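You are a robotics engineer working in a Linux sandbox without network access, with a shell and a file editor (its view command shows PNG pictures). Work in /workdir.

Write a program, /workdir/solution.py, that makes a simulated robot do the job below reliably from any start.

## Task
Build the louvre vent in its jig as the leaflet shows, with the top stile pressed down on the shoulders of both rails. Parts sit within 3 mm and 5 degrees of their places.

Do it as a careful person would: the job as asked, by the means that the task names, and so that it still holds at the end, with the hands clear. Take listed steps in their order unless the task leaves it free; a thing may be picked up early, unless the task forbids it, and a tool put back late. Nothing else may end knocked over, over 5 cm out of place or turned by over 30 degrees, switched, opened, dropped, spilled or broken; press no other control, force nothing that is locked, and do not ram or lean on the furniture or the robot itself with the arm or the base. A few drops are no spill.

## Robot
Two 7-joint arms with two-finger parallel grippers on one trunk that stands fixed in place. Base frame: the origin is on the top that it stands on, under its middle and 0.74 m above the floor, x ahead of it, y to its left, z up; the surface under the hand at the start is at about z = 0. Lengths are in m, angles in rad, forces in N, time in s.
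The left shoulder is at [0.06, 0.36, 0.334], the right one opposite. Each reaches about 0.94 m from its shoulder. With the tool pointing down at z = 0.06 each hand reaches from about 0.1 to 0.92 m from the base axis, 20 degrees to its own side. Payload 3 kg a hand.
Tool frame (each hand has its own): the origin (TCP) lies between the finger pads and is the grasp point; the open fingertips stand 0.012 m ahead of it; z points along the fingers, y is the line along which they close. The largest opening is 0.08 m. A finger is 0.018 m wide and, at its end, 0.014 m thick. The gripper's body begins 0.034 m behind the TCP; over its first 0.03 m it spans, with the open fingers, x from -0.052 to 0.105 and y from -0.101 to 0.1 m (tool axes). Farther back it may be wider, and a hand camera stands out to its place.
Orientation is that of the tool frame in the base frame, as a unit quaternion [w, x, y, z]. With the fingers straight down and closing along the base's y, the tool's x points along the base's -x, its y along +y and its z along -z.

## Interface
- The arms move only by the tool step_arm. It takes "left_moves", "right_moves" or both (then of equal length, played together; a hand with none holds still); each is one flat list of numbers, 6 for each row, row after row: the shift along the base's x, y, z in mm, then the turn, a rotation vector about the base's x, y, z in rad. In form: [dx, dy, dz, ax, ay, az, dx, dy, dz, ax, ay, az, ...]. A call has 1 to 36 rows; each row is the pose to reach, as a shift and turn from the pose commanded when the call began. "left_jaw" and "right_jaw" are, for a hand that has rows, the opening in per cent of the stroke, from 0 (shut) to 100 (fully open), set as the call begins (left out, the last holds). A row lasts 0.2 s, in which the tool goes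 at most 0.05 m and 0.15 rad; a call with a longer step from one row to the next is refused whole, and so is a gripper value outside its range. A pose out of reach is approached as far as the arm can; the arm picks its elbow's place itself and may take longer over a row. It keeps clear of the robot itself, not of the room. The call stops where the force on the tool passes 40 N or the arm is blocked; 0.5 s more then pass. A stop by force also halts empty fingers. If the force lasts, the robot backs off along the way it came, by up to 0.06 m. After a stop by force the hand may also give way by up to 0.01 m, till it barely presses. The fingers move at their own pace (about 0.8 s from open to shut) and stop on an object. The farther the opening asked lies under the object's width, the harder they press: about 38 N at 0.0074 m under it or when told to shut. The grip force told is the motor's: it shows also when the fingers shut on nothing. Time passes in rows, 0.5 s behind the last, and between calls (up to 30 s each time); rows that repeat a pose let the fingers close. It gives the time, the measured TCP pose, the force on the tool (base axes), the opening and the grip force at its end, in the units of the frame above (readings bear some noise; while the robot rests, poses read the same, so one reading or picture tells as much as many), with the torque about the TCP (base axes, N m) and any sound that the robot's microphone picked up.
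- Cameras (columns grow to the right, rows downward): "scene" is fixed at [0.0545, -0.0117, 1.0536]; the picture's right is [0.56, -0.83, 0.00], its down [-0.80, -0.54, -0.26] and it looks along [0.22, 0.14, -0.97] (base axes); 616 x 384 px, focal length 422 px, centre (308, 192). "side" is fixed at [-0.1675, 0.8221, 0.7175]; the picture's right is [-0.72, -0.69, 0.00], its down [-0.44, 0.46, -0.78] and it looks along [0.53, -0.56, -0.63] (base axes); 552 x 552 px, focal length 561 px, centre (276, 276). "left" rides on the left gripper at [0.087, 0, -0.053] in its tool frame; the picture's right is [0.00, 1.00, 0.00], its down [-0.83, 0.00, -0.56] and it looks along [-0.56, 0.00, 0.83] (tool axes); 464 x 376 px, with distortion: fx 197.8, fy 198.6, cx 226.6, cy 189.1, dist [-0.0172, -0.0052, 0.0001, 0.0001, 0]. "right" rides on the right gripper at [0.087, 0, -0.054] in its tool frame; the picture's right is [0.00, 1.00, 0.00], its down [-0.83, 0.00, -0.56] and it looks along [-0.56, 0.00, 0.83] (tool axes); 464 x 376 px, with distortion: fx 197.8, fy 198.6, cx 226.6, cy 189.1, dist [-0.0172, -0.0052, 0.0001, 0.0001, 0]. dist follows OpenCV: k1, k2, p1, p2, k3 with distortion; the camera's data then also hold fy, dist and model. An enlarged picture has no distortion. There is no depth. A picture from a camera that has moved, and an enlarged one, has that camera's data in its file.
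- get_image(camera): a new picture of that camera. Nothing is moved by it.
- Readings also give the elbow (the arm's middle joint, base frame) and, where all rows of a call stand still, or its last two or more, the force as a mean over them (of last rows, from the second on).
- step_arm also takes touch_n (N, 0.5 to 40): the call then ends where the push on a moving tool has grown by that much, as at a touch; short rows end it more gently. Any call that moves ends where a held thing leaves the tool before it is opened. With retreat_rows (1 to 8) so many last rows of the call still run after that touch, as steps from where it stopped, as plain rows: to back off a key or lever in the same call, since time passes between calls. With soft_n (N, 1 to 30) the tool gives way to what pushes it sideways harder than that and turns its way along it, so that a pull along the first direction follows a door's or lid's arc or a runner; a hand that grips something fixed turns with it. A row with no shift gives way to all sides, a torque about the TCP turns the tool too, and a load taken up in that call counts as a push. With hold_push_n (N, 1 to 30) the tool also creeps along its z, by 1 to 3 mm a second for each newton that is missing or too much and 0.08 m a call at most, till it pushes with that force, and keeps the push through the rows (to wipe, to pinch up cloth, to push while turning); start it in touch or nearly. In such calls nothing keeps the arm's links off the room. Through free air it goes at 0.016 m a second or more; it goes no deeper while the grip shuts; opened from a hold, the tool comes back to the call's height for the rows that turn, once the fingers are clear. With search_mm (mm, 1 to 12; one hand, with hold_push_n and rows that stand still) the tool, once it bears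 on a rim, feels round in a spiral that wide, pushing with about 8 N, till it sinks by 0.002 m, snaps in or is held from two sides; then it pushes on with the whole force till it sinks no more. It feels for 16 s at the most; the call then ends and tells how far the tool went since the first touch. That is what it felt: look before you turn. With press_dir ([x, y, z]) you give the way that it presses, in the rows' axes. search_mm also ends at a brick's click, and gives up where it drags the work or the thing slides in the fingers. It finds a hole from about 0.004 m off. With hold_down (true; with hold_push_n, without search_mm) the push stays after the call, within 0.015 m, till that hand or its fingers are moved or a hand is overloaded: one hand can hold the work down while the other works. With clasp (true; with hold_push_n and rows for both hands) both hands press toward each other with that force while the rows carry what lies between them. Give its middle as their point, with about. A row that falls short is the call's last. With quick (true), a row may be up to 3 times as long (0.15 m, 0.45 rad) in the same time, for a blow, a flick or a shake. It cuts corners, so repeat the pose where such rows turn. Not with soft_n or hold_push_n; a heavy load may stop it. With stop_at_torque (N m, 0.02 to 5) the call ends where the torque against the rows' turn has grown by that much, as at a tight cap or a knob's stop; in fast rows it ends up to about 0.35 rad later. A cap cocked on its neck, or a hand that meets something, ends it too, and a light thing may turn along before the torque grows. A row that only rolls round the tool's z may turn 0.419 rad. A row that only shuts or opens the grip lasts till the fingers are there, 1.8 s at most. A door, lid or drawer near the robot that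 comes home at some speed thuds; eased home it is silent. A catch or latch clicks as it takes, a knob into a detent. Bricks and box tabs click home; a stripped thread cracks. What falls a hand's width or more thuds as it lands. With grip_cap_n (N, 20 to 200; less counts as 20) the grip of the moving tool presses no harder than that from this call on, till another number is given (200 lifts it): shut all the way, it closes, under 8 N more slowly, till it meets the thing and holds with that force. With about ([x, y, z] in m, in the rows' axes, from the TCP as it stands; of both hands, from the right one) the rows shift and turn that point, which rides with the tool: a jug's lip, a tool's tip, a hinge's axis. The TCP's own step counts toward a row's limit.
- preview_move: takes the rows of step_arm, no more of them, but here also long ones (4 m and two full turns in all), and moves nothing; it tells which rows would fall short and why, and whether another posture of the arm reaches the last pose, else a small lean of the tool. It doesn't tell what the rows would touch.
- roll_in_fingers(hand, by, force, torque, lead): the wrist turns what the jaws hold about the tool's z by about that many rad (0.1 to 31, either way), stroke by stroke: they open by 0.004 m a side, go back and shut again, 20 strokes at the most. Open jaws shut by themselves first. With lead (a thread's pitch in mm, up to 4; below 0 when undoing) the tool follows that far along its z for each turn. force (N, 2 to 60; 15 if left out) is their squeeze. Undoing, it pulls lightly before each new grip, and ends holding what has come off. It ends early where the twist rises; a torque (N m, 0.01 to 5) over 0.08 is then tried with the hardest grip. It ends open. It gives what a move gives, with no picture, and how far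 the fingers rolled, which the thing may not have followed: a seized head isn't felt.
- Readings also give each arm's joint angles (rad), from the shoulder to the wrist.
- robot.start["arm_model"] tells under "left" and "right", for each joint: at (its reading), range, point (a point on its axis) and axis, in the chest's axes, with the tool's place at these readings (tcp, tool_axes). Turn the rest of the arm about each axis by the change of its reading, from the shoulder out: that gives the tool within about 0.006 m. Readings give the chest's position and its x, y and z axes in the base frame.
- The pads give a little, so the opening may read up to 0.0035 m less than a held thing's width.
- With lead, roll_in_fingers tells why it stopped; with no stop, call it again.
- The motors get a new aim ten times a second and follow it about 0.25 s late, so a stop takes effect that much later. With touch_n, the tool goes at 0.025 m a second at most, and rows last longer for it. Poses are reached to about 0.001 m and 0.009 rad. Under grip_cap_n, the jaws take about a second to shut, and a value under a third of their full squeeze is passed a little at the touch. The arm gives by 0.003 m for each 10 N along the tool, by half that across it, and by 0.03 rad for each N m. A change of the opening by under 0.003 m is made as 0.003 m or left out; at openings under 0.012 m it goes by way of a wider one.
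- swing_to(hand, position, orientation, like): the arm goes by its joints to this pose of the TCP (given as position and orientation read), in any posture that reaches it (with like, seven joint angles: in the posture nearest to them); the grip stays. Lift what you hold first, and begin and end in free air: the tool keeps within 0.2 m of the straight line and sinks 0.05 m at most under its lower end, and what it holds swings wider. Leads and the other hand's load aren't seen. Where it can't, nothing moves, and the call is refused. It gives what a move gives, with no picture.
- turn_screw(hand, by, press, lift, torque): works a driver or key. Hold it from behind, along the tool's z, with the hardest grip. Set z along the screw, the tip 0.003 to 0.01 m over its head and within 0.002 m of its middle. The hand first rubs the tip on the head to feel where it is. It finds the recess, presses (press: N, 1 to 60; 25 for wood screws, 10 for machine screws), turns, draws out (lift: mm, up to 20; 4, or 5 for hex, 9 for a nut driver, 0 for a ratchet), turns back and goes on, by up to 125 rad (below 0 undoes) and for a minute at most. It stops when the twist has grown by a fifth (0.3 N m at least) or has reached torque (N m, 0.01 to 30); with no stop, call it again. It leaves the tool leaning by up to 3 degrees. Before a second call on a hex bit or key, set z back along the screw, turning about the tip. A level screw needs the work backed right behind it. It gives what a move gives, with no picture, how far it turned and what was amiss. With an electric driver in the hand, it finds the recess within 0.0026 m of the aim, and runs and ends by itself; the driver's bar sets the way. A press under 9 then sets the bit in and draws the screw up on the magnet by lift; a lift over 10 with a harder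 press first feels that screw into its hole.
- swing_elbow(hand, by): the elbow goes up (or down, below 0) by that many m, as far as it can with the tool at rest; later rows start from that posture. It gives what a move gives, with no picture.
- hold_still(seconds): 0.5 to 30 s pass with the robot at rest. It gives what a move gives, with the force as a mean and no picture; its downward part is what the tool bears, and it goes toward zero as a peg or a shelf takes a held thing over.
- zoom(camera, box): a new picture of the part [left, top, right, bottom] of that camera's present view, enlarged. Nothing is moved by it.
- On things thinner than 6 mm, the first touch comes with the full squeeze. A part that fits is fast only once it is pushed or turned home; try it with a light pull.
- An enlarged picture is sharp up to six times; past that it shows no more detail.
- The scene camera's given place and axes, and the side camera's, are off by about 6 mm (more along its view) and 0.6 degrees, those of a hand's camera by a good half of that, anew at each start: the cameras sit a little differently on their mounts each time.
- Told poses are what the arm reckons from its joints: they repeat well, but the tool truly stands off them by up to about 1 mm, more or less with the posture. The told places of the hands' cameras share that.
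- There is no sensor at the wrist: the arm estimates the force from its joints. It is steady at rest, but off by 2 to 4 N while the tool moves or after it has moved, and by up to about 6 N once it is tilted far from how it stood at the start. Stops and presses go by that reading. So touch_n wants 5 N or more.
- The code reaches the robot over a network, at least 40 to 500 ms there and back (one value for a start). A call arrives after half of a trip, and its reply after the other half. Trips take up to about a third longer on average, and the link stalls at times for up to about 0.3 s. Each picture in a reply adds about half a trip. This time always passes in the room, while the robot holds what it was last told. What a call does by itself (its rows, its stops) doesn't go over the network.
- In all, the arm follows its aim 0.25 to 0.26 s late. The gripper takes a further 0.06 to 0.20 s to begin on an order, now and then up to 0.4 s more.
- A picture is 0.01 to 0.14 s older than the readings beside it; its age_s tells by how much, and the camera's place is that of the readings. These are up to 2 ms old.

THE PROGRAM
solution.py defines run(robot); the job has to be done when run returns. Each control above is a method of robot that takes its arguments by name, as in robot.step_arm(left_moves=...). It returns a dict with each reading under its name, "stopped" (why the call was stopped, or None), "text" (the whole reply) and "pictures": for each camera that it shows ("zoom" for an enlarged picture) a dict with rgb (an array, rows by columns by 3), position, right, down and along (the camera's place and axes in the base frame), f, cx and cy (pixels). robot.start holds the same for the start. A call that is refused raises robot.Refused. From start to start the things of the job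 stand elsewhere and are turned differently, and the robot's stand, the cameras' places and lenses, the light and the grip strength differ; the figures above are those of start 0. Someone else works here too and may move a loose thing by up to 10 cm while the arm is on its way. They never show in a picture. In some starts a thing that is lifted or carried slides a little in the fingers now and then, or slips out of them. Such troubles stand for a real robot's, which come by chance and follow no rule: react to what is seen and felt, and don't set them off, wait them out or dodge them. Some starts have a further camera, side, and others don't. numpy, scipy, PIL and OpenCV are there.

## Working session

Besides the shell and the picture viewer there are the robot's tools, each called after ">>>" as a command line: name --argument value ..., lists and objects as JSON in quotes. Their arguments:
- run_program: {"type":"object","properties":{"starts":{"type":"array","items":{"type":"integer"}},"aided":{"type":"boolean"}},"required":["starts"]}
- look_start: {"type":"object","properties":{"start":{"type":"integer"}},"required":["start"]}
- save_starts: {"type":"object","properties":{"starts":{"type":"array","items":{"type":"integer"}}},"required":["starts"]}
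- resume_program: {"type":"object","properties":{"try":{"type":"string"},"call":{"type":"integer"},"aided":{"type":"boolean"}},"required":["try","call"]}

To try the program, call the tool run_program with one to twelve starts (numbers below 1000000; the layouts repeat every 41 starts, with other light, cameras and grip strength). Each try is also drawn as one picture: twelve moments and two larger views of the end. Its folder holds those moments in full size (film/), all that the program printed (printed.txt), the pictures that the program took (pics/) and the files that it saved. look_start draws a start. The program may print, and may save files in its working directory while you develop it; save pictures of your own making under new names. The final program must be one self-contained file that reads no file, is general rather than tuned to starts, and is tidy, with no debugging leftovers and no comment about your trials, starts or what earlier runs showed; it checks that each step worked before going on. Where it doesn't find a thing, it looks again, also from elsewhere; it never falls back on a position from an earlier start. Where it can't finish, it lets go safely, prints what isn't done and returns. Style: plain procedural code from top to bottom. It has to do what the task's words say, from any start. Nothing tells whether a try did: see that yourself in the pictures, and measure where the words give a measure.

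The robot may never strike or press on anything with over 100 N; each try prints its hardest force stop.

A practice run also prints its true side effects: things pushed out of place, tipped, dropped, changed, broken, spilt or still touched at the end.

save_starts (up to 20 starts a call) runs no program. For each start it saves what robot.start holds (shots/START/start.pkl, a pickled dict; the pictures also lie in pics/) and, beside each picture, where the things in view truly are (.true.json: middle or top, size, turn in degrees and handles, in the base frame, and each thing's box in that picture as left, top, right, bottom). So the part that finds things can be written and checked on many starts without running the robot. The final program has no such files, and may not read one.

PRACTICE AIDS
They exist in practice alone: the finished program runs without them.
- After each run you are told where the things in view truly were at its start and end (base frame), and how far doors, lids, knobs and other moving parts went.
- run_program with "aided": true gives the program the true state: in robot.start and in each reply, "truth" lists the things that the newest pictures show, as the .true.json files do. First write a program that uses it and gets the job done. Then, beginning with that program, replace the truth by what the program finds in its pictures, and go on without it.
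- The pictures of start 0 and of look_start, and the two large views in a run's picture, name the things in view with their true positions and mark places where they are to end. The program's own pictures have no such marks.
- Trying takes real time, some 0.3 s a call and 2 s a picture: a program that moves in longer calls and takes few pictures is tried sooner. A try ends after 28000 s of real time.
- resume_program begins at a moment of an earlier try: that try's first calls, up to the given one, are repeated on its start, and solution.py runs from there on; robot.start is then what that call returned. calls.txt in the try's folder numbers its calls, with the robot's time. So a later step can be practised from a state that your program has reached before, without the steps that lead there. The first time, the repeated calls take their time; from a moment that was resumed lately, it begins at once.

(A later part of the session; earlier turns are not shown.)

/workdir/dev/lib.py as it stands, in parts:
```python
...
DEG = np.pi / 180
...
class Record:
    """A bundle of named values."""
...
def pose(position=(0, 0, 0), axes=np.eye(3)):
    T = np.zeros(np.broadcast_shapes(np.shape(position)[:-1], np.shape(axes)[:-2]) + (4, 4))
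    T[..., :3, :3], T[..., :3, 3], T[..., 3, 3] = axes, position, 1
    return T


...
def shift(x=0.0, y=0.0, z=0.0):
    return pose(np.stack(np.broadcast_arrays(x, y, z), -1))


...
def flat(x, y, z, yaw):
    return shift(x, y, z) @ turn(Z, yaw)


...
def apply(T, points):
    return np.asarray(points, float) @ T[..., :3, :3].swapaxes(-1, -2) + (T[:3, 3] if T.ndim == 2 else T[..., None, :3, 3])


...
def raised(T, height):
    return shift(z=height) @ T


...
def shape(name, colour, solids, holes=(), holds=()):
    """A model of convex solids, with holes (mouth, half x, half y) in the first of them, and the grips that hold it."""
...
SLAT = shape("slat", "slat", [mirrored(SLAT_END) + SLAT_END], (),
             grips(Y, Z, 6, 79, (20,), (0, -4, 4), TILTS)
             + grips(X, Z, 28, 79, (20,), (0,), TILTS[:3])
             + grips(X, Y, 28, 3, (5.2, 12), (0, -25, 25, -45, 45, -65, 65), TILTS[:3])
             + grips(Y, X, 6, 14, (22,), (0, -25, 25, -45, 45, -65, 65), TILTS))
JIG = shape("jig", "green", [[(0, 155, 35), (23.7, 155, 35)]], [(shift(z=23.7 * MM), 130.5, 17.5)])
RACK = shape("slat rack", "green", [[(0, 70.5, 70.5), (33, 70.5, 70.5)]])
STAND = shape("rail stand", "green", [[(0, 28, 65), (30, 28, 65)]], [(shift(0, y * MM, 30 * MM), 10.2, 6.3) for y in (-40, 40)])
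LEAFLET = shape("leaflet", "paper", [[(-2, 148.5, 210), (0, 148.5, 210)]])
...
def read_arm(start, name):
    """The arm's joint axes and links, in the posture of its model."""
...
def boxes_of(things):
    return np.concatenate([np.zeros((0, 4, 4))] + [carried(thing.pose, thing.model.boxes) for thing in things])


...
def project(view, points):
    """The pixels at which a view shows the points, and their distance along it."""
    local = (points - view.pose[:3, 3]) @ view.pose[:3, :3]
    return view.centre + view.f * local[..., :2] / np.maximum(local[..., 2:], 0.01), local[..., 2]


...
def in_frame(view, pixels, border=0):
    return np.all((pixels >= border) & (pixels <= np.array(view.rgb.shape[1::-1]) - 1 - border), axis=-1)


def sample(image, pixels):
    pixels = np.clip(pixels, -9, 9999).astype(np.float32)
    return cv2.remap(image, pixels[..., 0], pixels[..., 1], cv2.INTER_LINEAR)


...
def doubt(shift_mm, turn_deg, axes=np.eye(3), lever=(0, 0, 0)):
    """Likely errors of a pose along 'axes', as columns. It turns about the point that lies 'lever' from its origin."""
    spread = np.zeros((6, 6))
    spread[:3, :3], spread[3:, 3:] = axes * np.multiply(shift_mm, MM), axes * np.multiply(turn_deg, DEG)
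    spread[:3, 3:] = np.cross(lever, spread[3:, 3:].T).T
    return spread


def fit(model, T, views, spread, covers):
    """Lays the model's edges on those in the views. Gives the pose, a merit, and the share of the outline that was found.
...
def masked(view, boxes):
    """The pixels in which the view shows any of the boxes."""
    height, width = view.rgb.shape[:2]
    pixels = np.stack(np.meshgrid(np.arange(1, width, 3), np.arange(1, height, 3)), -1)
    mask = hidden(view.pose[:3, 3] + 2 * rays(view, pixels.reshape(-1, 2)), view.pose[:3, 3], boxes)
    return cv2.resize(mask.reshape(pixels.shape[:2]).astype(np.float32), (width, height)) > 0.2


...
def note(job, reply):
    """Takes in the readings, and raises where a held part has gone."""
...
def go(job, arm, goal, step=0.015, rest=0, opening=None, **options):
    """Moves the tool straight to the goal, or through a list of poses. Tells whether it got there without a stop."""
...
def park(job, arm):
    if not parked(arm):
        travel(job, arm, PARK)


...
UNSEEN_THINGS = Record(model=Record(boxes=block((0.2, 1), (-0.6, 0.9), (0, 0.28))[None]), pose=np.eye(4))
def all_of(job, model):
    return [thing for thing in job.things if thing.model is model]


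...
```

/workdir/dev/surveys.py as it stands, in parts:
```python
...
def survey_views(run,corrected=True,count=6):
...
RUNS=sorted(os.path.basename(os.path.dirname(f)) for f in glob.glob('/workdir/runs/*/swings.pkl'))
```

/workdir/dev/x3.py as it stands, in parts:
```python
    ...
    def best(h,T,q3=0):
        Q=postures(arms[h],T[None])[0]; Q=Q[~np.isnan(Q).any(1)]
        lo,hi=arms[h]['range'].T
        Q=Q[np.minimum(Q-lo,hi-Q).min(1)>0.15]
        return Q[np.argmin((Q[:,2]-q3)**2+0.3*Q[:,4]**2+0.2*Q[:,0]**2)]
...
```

>>> run_program --starts '[71,72,73,74,75,76,77,78,79,80,82,46]' --aided true

```text
start 71: the program ran to its end; ended at 733 s after 377 calls; force stops 0; side effects: none; picture: runs/029_start71/film.png
truly, at the start (base frame, m): slotted stile middle [0.366, 0.034, 0.012], turned -79.0 degrees; slotted stile middle [0.471, 0.067, 0.012], turned -90.0 degrees; vent rail middle [0.444, 0.337, 0.017], turned 5.0 degrees; vent rail middle [0.253, 0.413, 0.017], turned 162.0 degrees; louvre slat middle [0.318, -0.196, 0.085], turned 0.0 degrees; louvre slat middle [0.318, -0.248, 0.085], turned 0.0 degrees; louvre slat middle [0.318, -0.304, 0.085], turned 0.0 degrees; louvre slat middle [0.402, -0.2, 0.085], turned 0.0 degrees; louvre slat middle [0.402, -0.248, 0.085], turned 0.0 degrees; louvre slat middle [0.402, -0.3, 0.085], turned 0.0 degrees; leaflet middle [0.625, 0.071, 0.133], turned -87.0 degrees
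truly, at the end (base frame, m): slotted stile middle [0.285, 0.05, 0.024], turned -90.0 degrees; slotted stile middle [0.285, 0.051, 0.158], turned -90.0 degrees; vent rail middle [0.285, 0.163, 0.091], turned -90.0 degrees; vent rail middle [0.285, -0.061, 0.091], turned 90.0 degrees; louvre slat middle [0.285, 0.125, 0.091], turned 135.0 degrees; louvre slat middle [0.285, 0.065, 0.091], turned -45.0 degrees; louvre slat middle [0.285, 0.005, 0.091], turned -45.0 degrees; louvre slat middle [0.285, 0.095, 0.091], turned -45.0 degrees; louvre slat middle [0.285, 0.035, 0.091], turned -45.0 degrees; louvre slat middle [0.285, -0.025, 0.091], turned -45.0 degrees
513 the rail is not where it was
733 The vent is built.
733 cpu 158 s real 1216 s calls 377

start 72: the program ran to its end; ended at 727 s after 367 calls; force stops 0; side effects: none; picture: runs/029_start72/film.png
truly, at the start (base frame, m): slotted stile middle [0.275, -0.062, 0.012], turned -89.0 degrees; slotted stile middle [0.356, -0.04, 0.012], turned -88.0 degrees; vent rail middle [0.256, 0.427, 0.017], turned 57.0 degrees; vent rail middle [0.314, 0.311, 0.037], turned -92.0 degrees; louvre slat middle [0.218, -0.246, 0.085], turned 0.0 degrees; louvre slat middle [0.218, -0.298, 0.085], turned 0.0 degrees; louvre slat middle [0.218, -0.354, 0.085], turned 0.0 degrees; louvre slat middle [0.302, -0.25, 0.085], turned 0.0 degrees; louvre slat middle [0.302, -0.298, 0.085], turned 0.0 degrees; louvre slat middle [0.302, -0.35, 0.085], turned 0.0 degrees; leaflet middle [0.525, -0.01, 0.133], turned -91.0 degrees
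truly, at the end (base frame, m): slotted stile middle [0.185, 0.0, 0.024], turned -90.0 degrees; slotted stile middle [0.185, 0.0, 0.158], turned -90.0 degrees; vent rail middle [0.185, 0.112, 0.091], turned 90.0 degrees; vent rail middle [0.186, -0.112, 0.091], turned 90.0 degrees; louvre slat middle [0.185, 0.075, 0.091], turned 135.0 degrees; louvre slat middle [0.185, 0.015, 0.091], turned -45.0 degrees; louvre slat middle [0.185, -0.045, 0.091], turned -45.0 degrees; louvre slat middle [0.185, 0.045, 0.091], turned 135.0 degrees; louvre slat middle [0.185, -0.015, 0.091], turned 135.0 degrees; louvre slat middle [0.185, -0.075, 0.091], turned 135.0 degrees
727 The vent is built.
727 cpu 158 s real 1296 s calls 367

start 73: the program ran to its end; ended at 914 s after 455 calls; force stops 0; side effects: none; picture: runs/029_start73/film.png
truly, at the start (base frame, m): slotted stile middle [0.423, 0.069, 0.012], turned -81.0 degrees; slotted stile middle [0.51, 0.127, 0.012], turned 83.0 degrees; vent rail middle [0.367, 0.291, 0.017], turned -104.0 degrees; vent rail middle [0.283, 0.416, 0.017], turned 0.0 degrees; louvre slat middle [0.368, -0.146, 0.085], turned 0.0 degrees; louvre slat middle [0.368, -0.198, 0.085], turned 0.0 degrees; louvre slat middle [0.368, -0.254, 0.085], turned 0.0 degrees; louvre slat middle [0.452, -0.15, 0.085], turned 0.0 degrees; louvre slat middle [0.452, -0.198, 0.085], turned 0.0 degrees; louvre slat middle [0.452, -0.25, 0.085], turned 0.0 degrees; leaflet middle [0.668, 0.05, 0.133], turned -90.0 degrees
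truly, at the end (base frame, m): slotted stile middle [0.335, 0.1, 0.024], turned -90.0 degrees; slotted stile middle [0.335, 0.101, 0.158], turned -90.0 degrees; vent rail middle [0.335, -0.012, 0.091], turned -90.0 degrees; vent rail middle [0.335, 0.213, 0.091], turned -90.0 degrees; louvre slat middle [0.335, 0.175, 0.091], turned 135.0 degrees; louvre slat middle [0.335, 0.115, 0.091], turned -45.0 degrees; louvre slat middle [0.335, 0.055, 0.091], turned -45.0 degrees; louvre slat middle [0.335, 0.145, 0.091], turned -45.0 degrees; louvre slat middle [0.335, 0.085, 0.091], turned -45.0 degrees; louvre slat middle [0.335, 0.025, 0.091], turned -45.0 degrees
156 the stile slipped out of the right hand
255 the slat slipped out of the right hand
563 the rail slipped out of the right hand
625 it found no way there; nothing moved
914 The vent is built.
914 cpu 202 s real 1449 s calls 455

start 74: the program ran to its end; ended at 666 s after 363 calls; force stops 0; side effects: none; picture: runs/029_start74/film.png
truly, at the start (base frame, m): slotted stile middle [0.415, 0.045, 0.012], turned -83.0 degrees; slotted stile middle [0.508, 0.139, 0.012], turned -95.0 degrees; vent rail middle [0.602, 0.4, 0.017], turned -16.0 degrees; vent rail middle [0.349, 0.343, 0.017], turned 15.0 degrees; louvre slat middle [0.368, -0.146, 0.085], turned 0.0 degrees; louvre slat middle [0.368, -0.198, 0.085], turned 0.0 degrees; louvre slat middle [0.368, -0.254, 0.085], turned 0.0 degrees; louvre slat middle [0.452, -0.15, 0.085], turned 0.0 degrees; louvre slat middle [0.452, -0.198, 0.085], turned 0.0 degrees; louvre slat middle [0.452, -0.25, 0.085], turned 0.0 degrees; leaflet middle [0.676, 0.036, 0.133], turned -87.0 degrees
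truly, at the end (base frame, m): slotted stile middle [0.335, 0.099, 0.024], turned -90.0 degrees; slotted stile middle [0.335, 0.1, 0.158], turned -90.0 degrees; vent rail middle [0.335, 0.212, 0.091], turned 90.0 degrees; vent rail middle [0.335, -0.012, 0.091], turned 90.0 degrees; louvre slat middle [0.335, 0.175, 0.091], turned -45.0 degrees; louvre slat middle [0.335, 0.115, 0.091], turned -45.0 degrees; louvre slat middle [0.335, 0.055, 0.091], turned -45.0 degrees; louvre slat middle [0.335, 0.145, 0.091], turned -45.0 degrees; louvre slat middle [0.335, 0.085, 0.091], turned -45.0 degrees; louvre slat middle [0.335, 0.025, 0.091], turned -45.0 degrees
666 The vent is built.
666 cpu 129 s real 1144 s calls 363

start 75: the program ran to its end; ended at 756 s after 381 calls; force stops 0; side effects: none; picture: runs/029_start75/film.png
truly, at the start (base frame, m): slotted stile middle [0.433, -0.001, 0.012], turned 89.0 degrees; slotted stile middle [0.49, 0.009, 0.012], turned -89.0 degrees; vent rail middle [0.316, 0.32, 0.017], turned 46.0 degrees; vent rail middle [0.534, 0.409, 0.017], turned 129.0 degrees; louvre slat middle [0.368, -0.246, 0.085], turned 0.0 degrees; louvre slat middle [0.368, -0.298, 0.085], turned 0.0 degrees; louvre slat middle [0.368, -0.354, 0.085], turned 0.0 degrees; louvre slat middle [0.452, -0.25, 0.085], turned 0.0 degrees; louvre slat middle [0.452, -0.298, 0.085], turned 0.0 degrees; louvre slat middle [0.452, -0.35, 0.085], turned 0.0 degrees; leaflet middle [0.662, 0.002, 0.133], turned -91.0 degrees
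truly, at the end (base frame, m): slotted stile middle [0.335, 0.0, 0.024], turned 90.0 degrees; slotted stile middle [0.335, 0.0, 0.158], turned -90.0 degrees; vent rail middle [0.335, 0.112, 0.091], turned -90.0 degrees; vent rail middle [0.335, -0.112, 0.091], turned -90.0 degrees; louvre slat middle [0.335, 0.075, 0.091], turned -45.0 degrees; louvre slat middle [0.335, 0.015, 0.091], turned -45.0 degrees; louvre slat middle [0.335, -0.045, 0.091], turned -45.0 degrees; louvre slat middle [0.335, 0.044, 0.091], turned -45.0 degrees; louvre slat middle [0.335, -0.015, 0.091], turned -45.0 degrees; louvre slat middle [0.335, -0.075, 0.091], turned -45.0 degrees
498 the rail has shifted
502 the rail is not where it was
756 The vent is built.
756 cpu 159 s real 1274 s calls 381

start 76: the program ran to its end; ended at 737 s after 343 calls; force stops 0; side effects: none; picture: runs/029_start76/film.png
truly, at the start (base frame, m): slotted stile middle [0.419, 0.104, 0.012], turned -84.0 degrees; slotted stile middle [0.491, 0.09, 0.012], turned -94.0 degrees; vent rail middle [0.405, 0.282, 0.017], turned -96.0 degrees; vent rail middle [0.208, 0.34, 0.017], turned -38.0 degrees; louvre slat middle [0.368, -0.146, 0.085], turned 0.0 degrees; louvre slat middle [0.368, -0.198, 0.085], turned 0.0 degrees; louvre slat middle [0.368, -0.254, 0.085], turned 0.0 degrees; louvre slat middle [0.452, -0.15, 0.085], turned 0.0 degrees; louvre slat middle [0.452, -0.198, 0.085], turned 0.0 degrees; louvre slat middle [0.452, -0.25, 0.085], turned 0.0 degrees; leaflet middle [0.667, 0.068, 0.133], turned -91.0 degrees
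truly, at the end (base frame, m): slotted stile middle [0.335, 0.1, 0.024], turned -90.0 degrees; slotted stile middle [0.335, 0.1, 0.158], turned -90.0 degrees; vent rail middle [0.335, -0.012, 0.091], turned -90.0 degrees; vent rail middle [0.335, 0.212, 0.091], turned -90.0 degrees; louvre slat middle [0.335, 0.175, 0.091], turned -45.0 degrees; louvre slat middle [0.335, 0.115, 0.091], turned -45.0 degrees; louvre slat middle [0.335, 0.055, 0.091], turned -45.0 degrees; louvre slat middle [0.335, 0.145, 0.091], turned 135.0 degrees; louvre slat middle [0.335, 0.085, 0.091], turned -45.0 degrees; louvre slat middle [0.335, 0.025, 0.091], turned -45.0 degrees
737 The vent is built.
737 cpu 127 s real 1247 s calls 343

start 77: the program ran to its end; ended at 818 s after 361 calls; force stops 0; side effects: none; picture: runs/029_start77/film.png
truly, at the start (base frame, m): slotted stile middle [0.429, 0.037, 0.012], turned -100.0 degrees; slotted stile middle [0.514, -0.033, 0.012], turned -87.0 degrees; vent rail middle [0.302, 0.422, 0.017], turned 83.0 degrees; vent rail middle [0.482, 0.318, 0.017], turned 168.0 degrees; louvre slat middle [0.368, -0.246, 0.085], turned 0.0 degrees; louvre slat middle [0.368, -0.298, 0.085], turned 0.0 degrees; louvre slat middle [0.368, -0.354, 0.085], turned 0.0 degrees; louvre slat middle [0.452, -0.25, 0.085], turned 0.0 degrees; louvre slat middle [0.452, -0.298, 0.085], turned 0.0 degrees; louvre slat middle [0.452, -0.35, 0.085], turned 0.0 degrees; leaflet middle [0.67, 0.068, 0.133], turned -86.0 degrees
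truly, at the end (base frame, m): slotted stile middle [0.335, 0.0, 0.024], turned -90.0 degrees; slotted stile middle [0.335, 0.0, 0.158], turned -90.0 degrees; vent rail middle [0.335, -0.112, 0.091], turned -90.0 degrees; vent rail middle [0.335, 0.112, 0.091], turned -90.0 degrees; louvre slat middle [0.335, 0.075, 0.091], turned -45.0 degrees; louvre slat middle [0.335, 0.015, 0.091], turned -45.0 degrees; louvre slat middle [0.335, -0.045, 0.091], turned -45.0 degrees; louvre slat middle [0.335, 0.045, 0.091], turned -45.0 degrees; louvre slat middle [0.335, -0.015, 0.091], turned -45.0 degrees; louvre slat middle [0.335, -0.075, 0.091], turned -45.0 degrees
818 The vent is built.
818 cpu 160 s real 1333 s calls 361

start 78: the program ran to its end; ended at 754 s after 378 calls; force stops 0; side effects: none; picture: runs/029_start78/film.png
truly, at the start (base frame, m): slotted stile middle [0.43, 0.078, 0.012], turned -83.0 degrees; slotted stile middle [0.515, 0.039, 0.012], turned -93.0 degrees; vent rail middle [0.266, 0.302, 0.017], turned 154.0 degrees; vent rail middle [0.516, 0.273, 0.017], turned -58.0 degrees; louvre slat middle [0.368, -0.146, 0.085], turned 0.0 degrees; louvre slat middle [0.368, -0.198, 0.085], turned 0.0 degrees; louvre slat middle [0.368, -0.254, 0.085], turned 0.0 degrees; louvre slat middle [0.452, -0.15, 0.085], turned 0.0 degrees; louvre slat middle [0.452, -0.198, 0.085], turned 0.0 degrees; louvre slat middle [0.452, -0.25, 0.085], turned 0.0 degrees; leaflet middle [0.684, 0.1, 0.133], turned -90.0 degrees
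truly, at the end (base frame, m): slotted stile middle [0.335, 0.1, 0.024], turned -90.0 degrees; slotted stile middle [0.335, 0.101, 0.158], turned -90.0 degrees; vent rail middle [0.335, -0.011, 0.091], turned -90.0 degrees; vent rail middle [0.335, 0.213, 0.091], turned -90.0 degrees; louvre slat middle [0.335, 0.175, 0.091], turned -45.0 degrees; louvre slat middle [0.335, 0.115, 0.091], turned -45.0 degrees; louvre slat middle [0.335, 0.055, 0.091], turned -45.0 degrees; louvre slat middle [0.335, 0.145, 0.091], turned -45.0 degrees; louvre slat middle [0.335, 0.085, 0.091], turned -45.0 degrees; louvre slat middle [0.335, 0.025, 0.091], turned -45.0 degrees
188 the slat slipped out of the right hand
754 The vent is built.
754 cpu 153 s real 1307 s calls 378

start 79: the program ran to its end; ended at 770 s after 391 calls; force stops 0; side effects: none; picture: runs/029_start79/film.png
truly, at the start (base frame, m): slotted stile middle [0.338, 0.131, 0.012], turned -87.0 degrees; slotted stile middle [0.407, 0.172, 0.012], turned -85.0 degrees; vent rail middle [0.424, 0.376, 0.017], turned 23.0 degrees; vent rail middle [0.19, 0.446, 0.018], turned 2.0 degrees; louvre slat middle [0.268, -0.096, 0.085], turned 0.0 degrees; louvre slat middle [0.268, -0.148, 0.085], turned 0.0 degrees; louvre slat middle [0.268, -0.204, 0.085], turned 0.0 degrees; louvre slat middle [0.352, -0.1, 0.085], turned 0.0 degrees; louvre slat middle [0.352, -0.148, 0.085], turned 0.0 degrees; louvre slat middle [0.352, -0.2, 0.085], turned 0.0 degrees; leaflet middle [0.584, 0.15, 0.133], turned -90.0 degrees
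truly, at the end (base frame, m): slotted stile middle [0.235, 0.15, 0.024], turned -90.0 degrees; slotted stile middle [0.235, 0.151, 0.158], turned -90.0 degrees; vent rail middle [0.235, 0.262, 0.091], turned 90.0 degrees; vent rail middle [0.236, 0.038, 0.091], turned -90.0 degrees; louvre slat middle [0.235, 0.225, 0.091], turned 135.0 degrees; louvre slat middle [0.235, 0.165, 0.091], turned -45.0 degrees; louvre slat middle [0.235, 0.105, 0.091], turned 135.0 degrees; louvre slat middle [0.235, 0.195, 0.091], turned 135.0 degrees; louvre slat middle [0.235, 0.135, 0.091], turned -45.0 degrees; louvre slat middle [0.235, 0.075, 0.091], turned -45.0 degrees
606 the right hand did not get hold of the stile
770 The vent is built.
770 cpu 172 s real 1341 s calls 391

start 80: the program ran to its end; ended at 841 s after 384 calls; force stops 0; side effects: none; picture: runs/029_start80/film.png
truly, at the start (base frame, m): slotted stile middle [0.364, 0.003, 0.012], turned -84.0 degrees; slotted stile middle [0.438, -0.042, 0.012], turned -86.0 degrees; vent rail middle [0.56, 0.259, 0.017], turned 111.0 degrees; vent rail middle [0.307, 0.231, 0.017], turned -150.0 degrees; louvre slat middle [0.318, -0.246, 0.085], turned 0.0 degrees; louvre slat middle [0.318, -0.298, 0.085], turned 0.0 degrees; louvre slat middle [0.318, -0.354, 0.085], turned 0.0 degrees; louvre slat middle [0.402, -0.25, 0.085], turned 0.0 degrees; louvre slat middle [0.402, -0.298, 0.085], turned 0.0 degrees; louvre slat middle [0.402, -0.35, 0.085], turned 0.0 degrees; leaflet middle [0.61, -0.022, 0.133], turned -93.0 degrees
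truly, at the end (base frame, m): slotted stile middle [0.285, 0.0, 0.024], turned -90.0 degrees; slotted stile middle [0.285, 0.0, 0.158], turned -90.0 degrees; vent rail middle [0.286, 0.112, 0.091], turned 90.0 degrees; vent rail middle [0.285, -0.112, 0.091], turned 90.0 degrees; louvre slat middle [0.285, 0.075, 0.091], turned -45.0 degrees; louvre slat middle [0.285, 0.015, 0.091], turned -45.0 degrees; louvre slat middle [0.285, -0.045, 0.091], turned -45.0 degrees; louvre slat middle [0.285, 0.045, 0.091], turned -45.0 degrees; louvre slat middle [0.285, -0.015, 0.091], turned -45.0 degrees; louvre slat middle [0.285, -0.075, 0.091], turned -45.0 degrees
841 The vent is built.
841 cpu 162 s real 1383 s calls 384

start 82: the program ran to its end; ended at 805 s after 400 calls; force stops 0; side effects: none; picture: runs/029_start82/film.png
truly, at the start (base frame, m): slotted stile middle [0.434, 0.126, 0.012], turned -99.0 degrees; slotted stile middle [0.51, 0.138, 0.012], turned -88.0 degrees; vent rail middle [0.287, 0.608, 0.017], turned -73.0 degrees; vent rail middle [0.278, 0.421, 0.017], turned -173.0 degrees; louvre slat middle [0.368, -0.096, 0.085], turned 0.0 degrees; louvre slat middle [0.368, -0.148, 0.085], turned 0.0 degrees; louvre slat middle [0.368, -0.204, 0.085], turned 0.0 degrees; louvre slat middle [0.452, -0.1, 0.085], turned 0.0 degrees; louvre slat middle [0.452, -0.148, 0.085], turned 0.0 degrees; louvre slat middle [0.452, -0.2, 0.085], turned 0.0 degrees; leaflet middle [0.661, 0.119, 0.133], turned -93.0 degrees
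truly, at the end (base frame, m): slotted stile middle [0.335, 0.15, 0.024], turned -90.0 degrees; slotted stile middle [0.335, 0.15, 0.158], turned -90.0 degrees; vent rail middle [0.335, 0.262, 0.091], turned 90.0 degrees; vent rail middle [0.335, 0.038, 0.091], turned -90.0 degrees; louvre slat middle [0.335, 0.225, 0.091], turned -45.0 degrees; louvre slat middle [0.335, 0.165, 0.091], turned -45.0 degrees; louvre slat middle [0.335, 0.105, 0.091], turned -45.0 degrees; louvre slat middle [0.335, 0.195, 0.091], turned -45.0 degrees; louvre slat middle [0.335, 0.135, 0.091], turned 135.0 degrees; louvre slat middle [0.335, 0.075, 0.091], turned -45.0 degrees
443 the rail slipped out of the right hand
805 The vent is built.
805 cpu 164 s real 1345 s calls 400

start 46: the program ran to its end; ended at 751 s after 392 calls; force stops 0; side effects: none; picture: runs/029_start46/film.png
truly, at the start (base frame, m): slotted stile middle [0.413, -0.023, 0.012], turned -87.0 degrees; slotted stile middle [0.511, -0.084, 0.012], turned -90.0 degrees; vent rail middle [0.234, 0.327, 0.017], turned 169.0 degrees; vent rail middle [0.363, 0.19, 0.019], turned -102.0 degrees; louvre slat middle [0.368, -0.246, 0.085], turned 0.0 degrees; louvre slat middle [0.368, -0.298, 0.085], turned 0.0 degrees; louvre slat middle [0.368, -0.354, 0.085], turned 0.0 degrees; louvre slat middle [0.452, -0.25, 0.085], turned 0.0 degrees; louvre slat middle [0.452, -0.298, 0.085], turned 0.0 degrees; louvre slat middle [0.452, -0.35, 0.085], turned 0.0 degrees; leaflet middle [0.652, 0.002, 0.133], turned -91.0 degrees
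truly, at the end (base frame, m): slotted stile middle [0.335, 0.001, 0.024], turned -90.0 degrees; slotted stile middle [0.335, 0.001, 0.158], turned -90.0 degrees; vent rail middle [0.335, -0.112, 0.091], turned -90.0 degrees; vent rail middle [0.335, 0.113, 0.091], turned 90.0 degrees; louvre slat middle [0.335, 0.075, 0.091], turned -45.0 degrees; louvre slat middle [0.335, 0.015, 0.091], turned -45.0 degrees; louvre slat middle [0.335, -0.044, 0.091], turned -45.0 degrees; louvre slat middle [0.335, 0.045, 0.091], turned -45.0 degrees; louvre slat middle [0.335, -0.015, 0.091], turned -45.0 degrees; louvre slat middle [0.335, -0.074, 0.091], turned -45.0 degrees
530 the rail slipped out of the right hand
751 The vent is built.
751 cpu 164 s real 1275 s calls 392
```

```bash
cd /workdir; ls view | grep -i "leaf\|sheet"; ls runs/029_start73/film; cat dev/t_sheet.py | head -30
```

```text
leaf_022_start43.png
leaf_022_start68.png
leaf_025_start59.png
leaf_ev.png
sheet.png
00_0s.png
01_23s.png
02_70s.png
03_138s.png
04_175s.png
05_222s.png
06_281s.png
07_354s.png
08_440s.png
09_615s.png
10_764s.png
11_914s.png
import sys
from surveys import *
np.seterr(all='ignore'); np.set_printoptions(precision=1,suppress=True,linewidth=200)
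from scipy.optimize import minimize
out=[]
for run in ['022_start43','022_start68','022_start42','022_start47','021_start16','022_start55']:
    job,views=survey_views(run,True); true=all_of(job,LEAFLET)[0].pose@inv(LEAFLET.rest)
    maps=[evidence(v,LEAFLET,[]) for v in views]
    u,w=np.meshgrid(np.linspace(0.02,0.27,90),np.linspace(-0.19,0.19,130))
    def sc(p):
        T=true@shift(p[0]*MM)@turn(Y,-p[1]*DEG)
        v=seen_at(views,maps,apply(T,np.stack([u,w,0*u],-1)))
        return -((v.sum(0)**2-(v**2).sum(0)).mean())
    best=min(((sc((x,a)),x,a) for x in np.arange(-10,40,5) for a in np.arange(50,72,2)))
    r=minimize(sc,best[1:],method='Nelder-Mead'); print(run,r.x,r.fun,sc((0,54)))
    T=true@shift(r.x[0]*MM)@turn(Y,-r.x[1]*DEG)
    w,u=np.meshgrid(np.linspace(0.25,-0.25,500),np.linspace(0.35,-0.03,380))
    P=apply(T,np.stack([u,w,0*u],-1))
    ims=[]
    for v in views:
        im=sample(v.rgb,project(v,P)[0]); m=sample(masked(v,v.covers).astype(np.float32),project(v,P)[0])
        im[(m>0.1)|~in_frame(v,project(v,P)[0])]=np.nan; ims.append(im)
    im=np.nan_to_num(np.nanmedian(ims,0)); im=np.clip(im*130,0,255).astype(np.uint8)[...,::-1].copy()
    for yy in (0,0.297): cv2.line(im,(0,int(350-yy*1000)),(15,int(350-yy*1000)),(0,0,255))
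    for xx in (40,460): cv2.line(im,(xx,0),(xx,30),(0,0,255))
    out.append(im)
cv2.imwrite('../view/sheet.png',np.vstack([np.hstack(out[:3]),np.hstack(out[3:])]))
```

View /workdir/runs/029_start73/film.png

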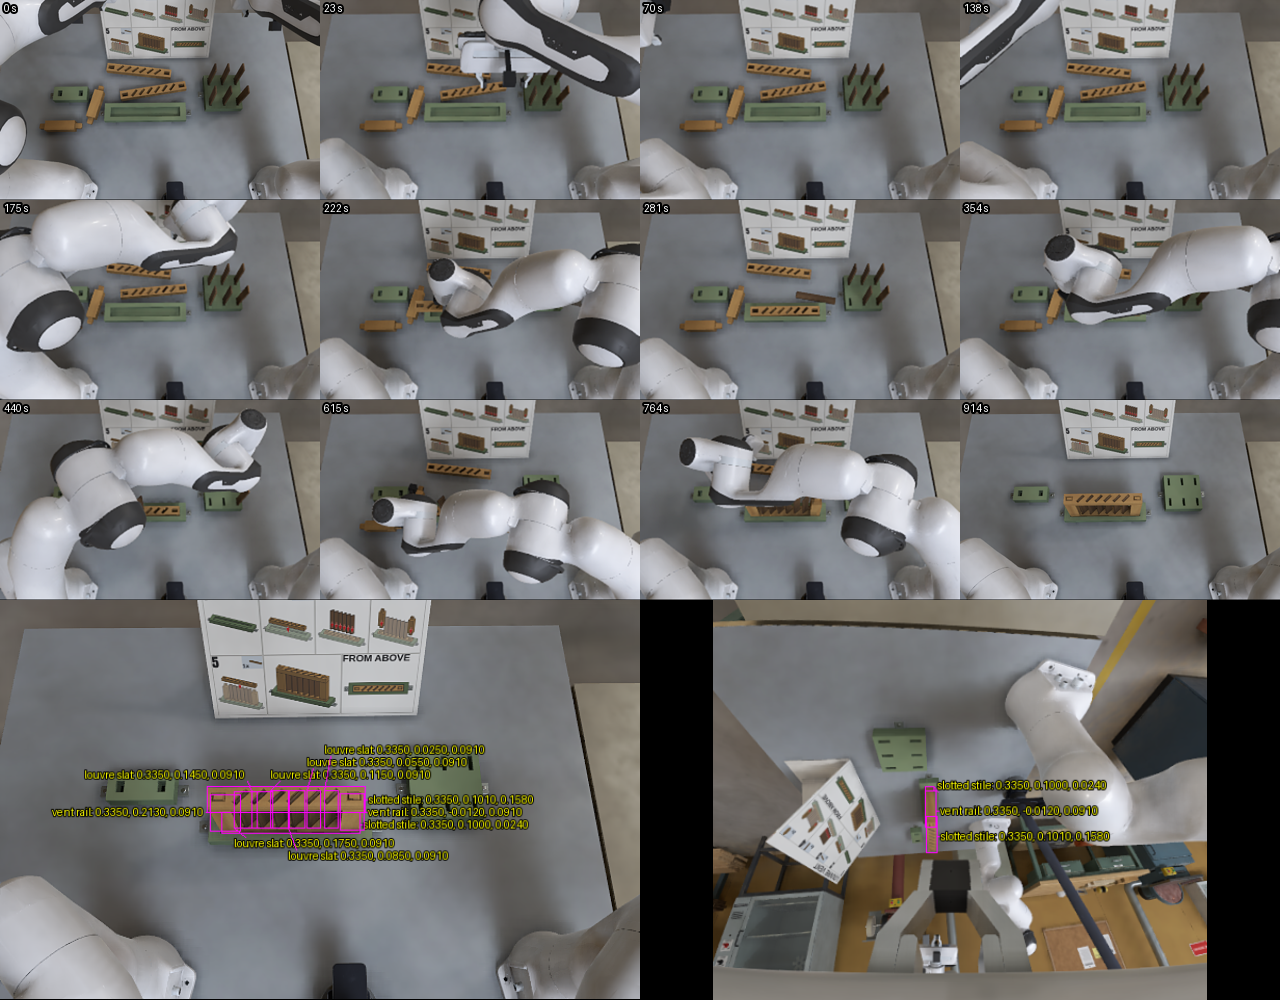

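```bash
cd /workdir/dev; export OMP_NUM_THREADS=1; cat > t_sheet2.py <<'E'
from surveys import *
np.seterr(all='ignore')
out=[]
for run in [r for r in RUNS if r[:3] in ('022','025','029')]:
    job,views=survey_views(run,True); T=all_of(job,LEAFLET)[0].pose
    known=[t for t in job.things if t.model in (JIG,RACK,STAND,SLAT)]
    T=fit(LEAFLET,T,views,doubt((4,4,2),(0.3,0.3,2)),boxes_of(known)).pose
    w,u=np.meshgrid(np.linspace(-0.06,-0.21,210),np.linspace(-0.01,-0.13,150))
    P=apply(T,np.stack([u,w,0*u],-1)); best=None
    for v in views:
        px=project(v,P)[0]; m=sample(masked(v,v.covers).astype(np.float32),px)
        ok=((m<0.1)&in_frame(v,px))[50:120].mean(); s=ok**6*np.ptp(px[...,0])*np.ptp(px[...,1])
        if best is None or s>best[0]: best=(s,sample(v.rgb,px))
    im=np.clip(best[1]*140,0,255).astype(np.uint8)[...,::-1].copy(); cv2.putText(im,run[9:],(2,145),0,0.5,(0,0,255)); out.append(im)
cv2.imwrite('../view/sheet2.png',np.vstack([np.hstack(out[i:i+6]) for i in range(0,36,6)]))
E
python3 t_sheet2.py
```

```text
(no output)
```

View /workdir/view/sheet2.png

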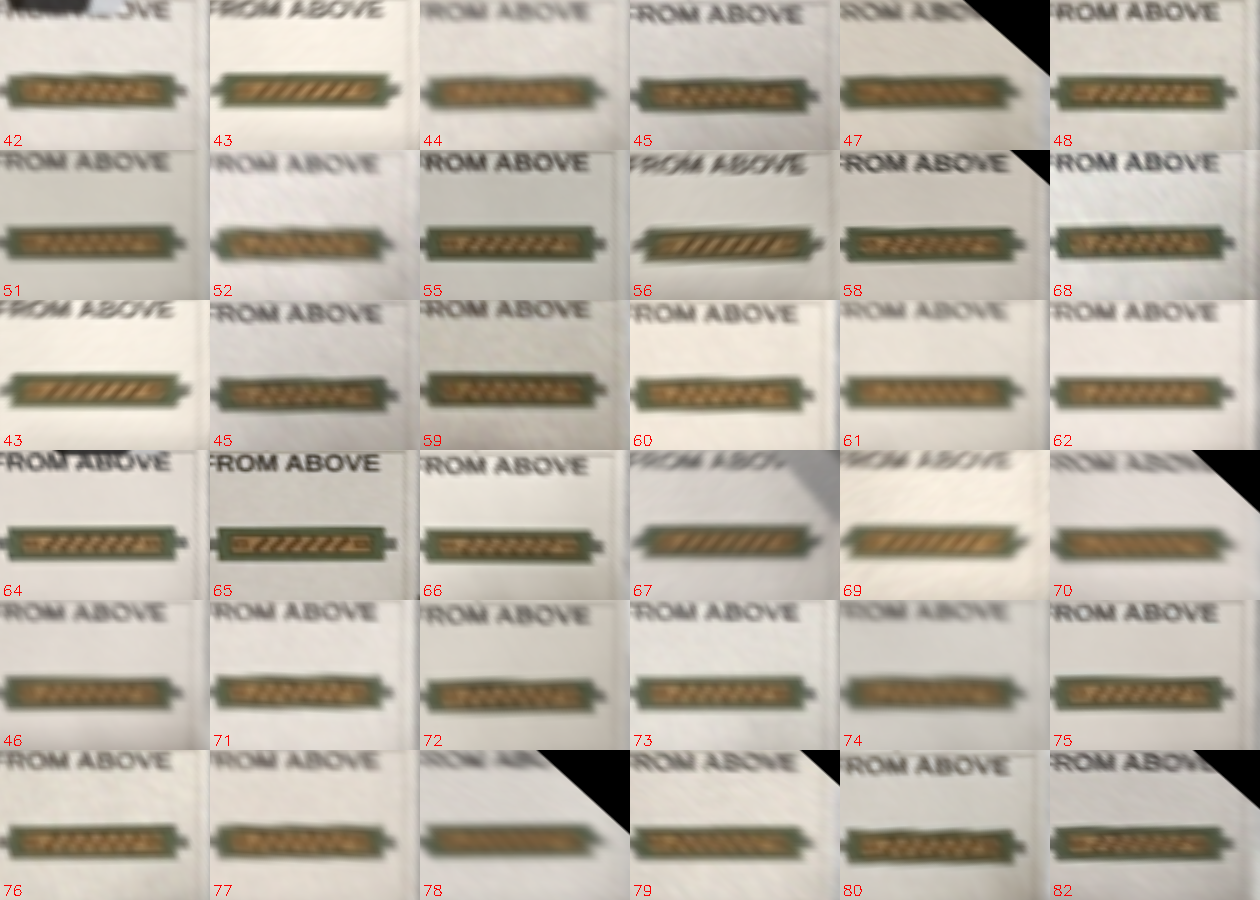

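```bash
cd /workdir; cp dev/lib.py solution.py; cat >> solution.py <<'E'

def run(robot):
    np.seterr(all="ignore")
    arms = [read_arm(robot.start, name) for name in ("left", "right")]
    arms[0].other, arms[1].other = arms[1], arms[0]
    job = Record(robot=robot, arms=arms, things=[UNSEEN_THINGS], jig=None, chance=0, random=np.random.default_rng(0))
    job.jig = Record(pose=np.eye(4))
    note(job, robot.start)
    for arm in arms:
        arm.aim = arm.told
        go(job, arm, raised(arm.aim, 0.4 - arm.aim[2, 3]), step=0.04)
    for arm in arms: park(job, arm)
    r = robot.get_image(camera='scene'); t = r['truth']; t = t['things'] if isinstance(t, dict) else t
    leaf = [x for x in t if 'leaflet' in x['name']][0]
    T = flat(*leaf['centre'][:2], 0, (leaf['yaw'] + 90) * DEG) @ shift(-0.0985) @ LEAFLET.rest
    c = apply(T, (-0.075, -0.135, 0))
    p = r['pictures']['scene']
    v = Record(pose=pose(p['position'], np.array([p['right'], p['down'], p['along']]).T), f=p['f'], centre=np.array([p['cx'], p['cy']]))
    px = project(v, c[None])[0][0]; size = np.array(p['rgb'].shape[1::-1])
    a = np.clip(px - size / 12, 0, size * 5 / 6)
    z = robot.zoom(camera='scene', box=np.r_[a, a + size / 6].round().tolist())['pictures']['zoom']
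    v = Record(pose=pose(z['position'], np.array([z['right'], z['down'], z['along']]).T), f=z['f'], centre=np.array([z['cx'], z['cy']]))
    w, u = np.meshgrid(np.linspace(-0.04, -0.23, 300), np.linspace(0.0, -0.14, 200))
    cv2.imwrite('panel.png', sample(z['rgb'], project(v, apply(T, np.stack([u, w, 0 * u], -1)))[0])[..., ::-1])
E
```

```text
(no output)
```

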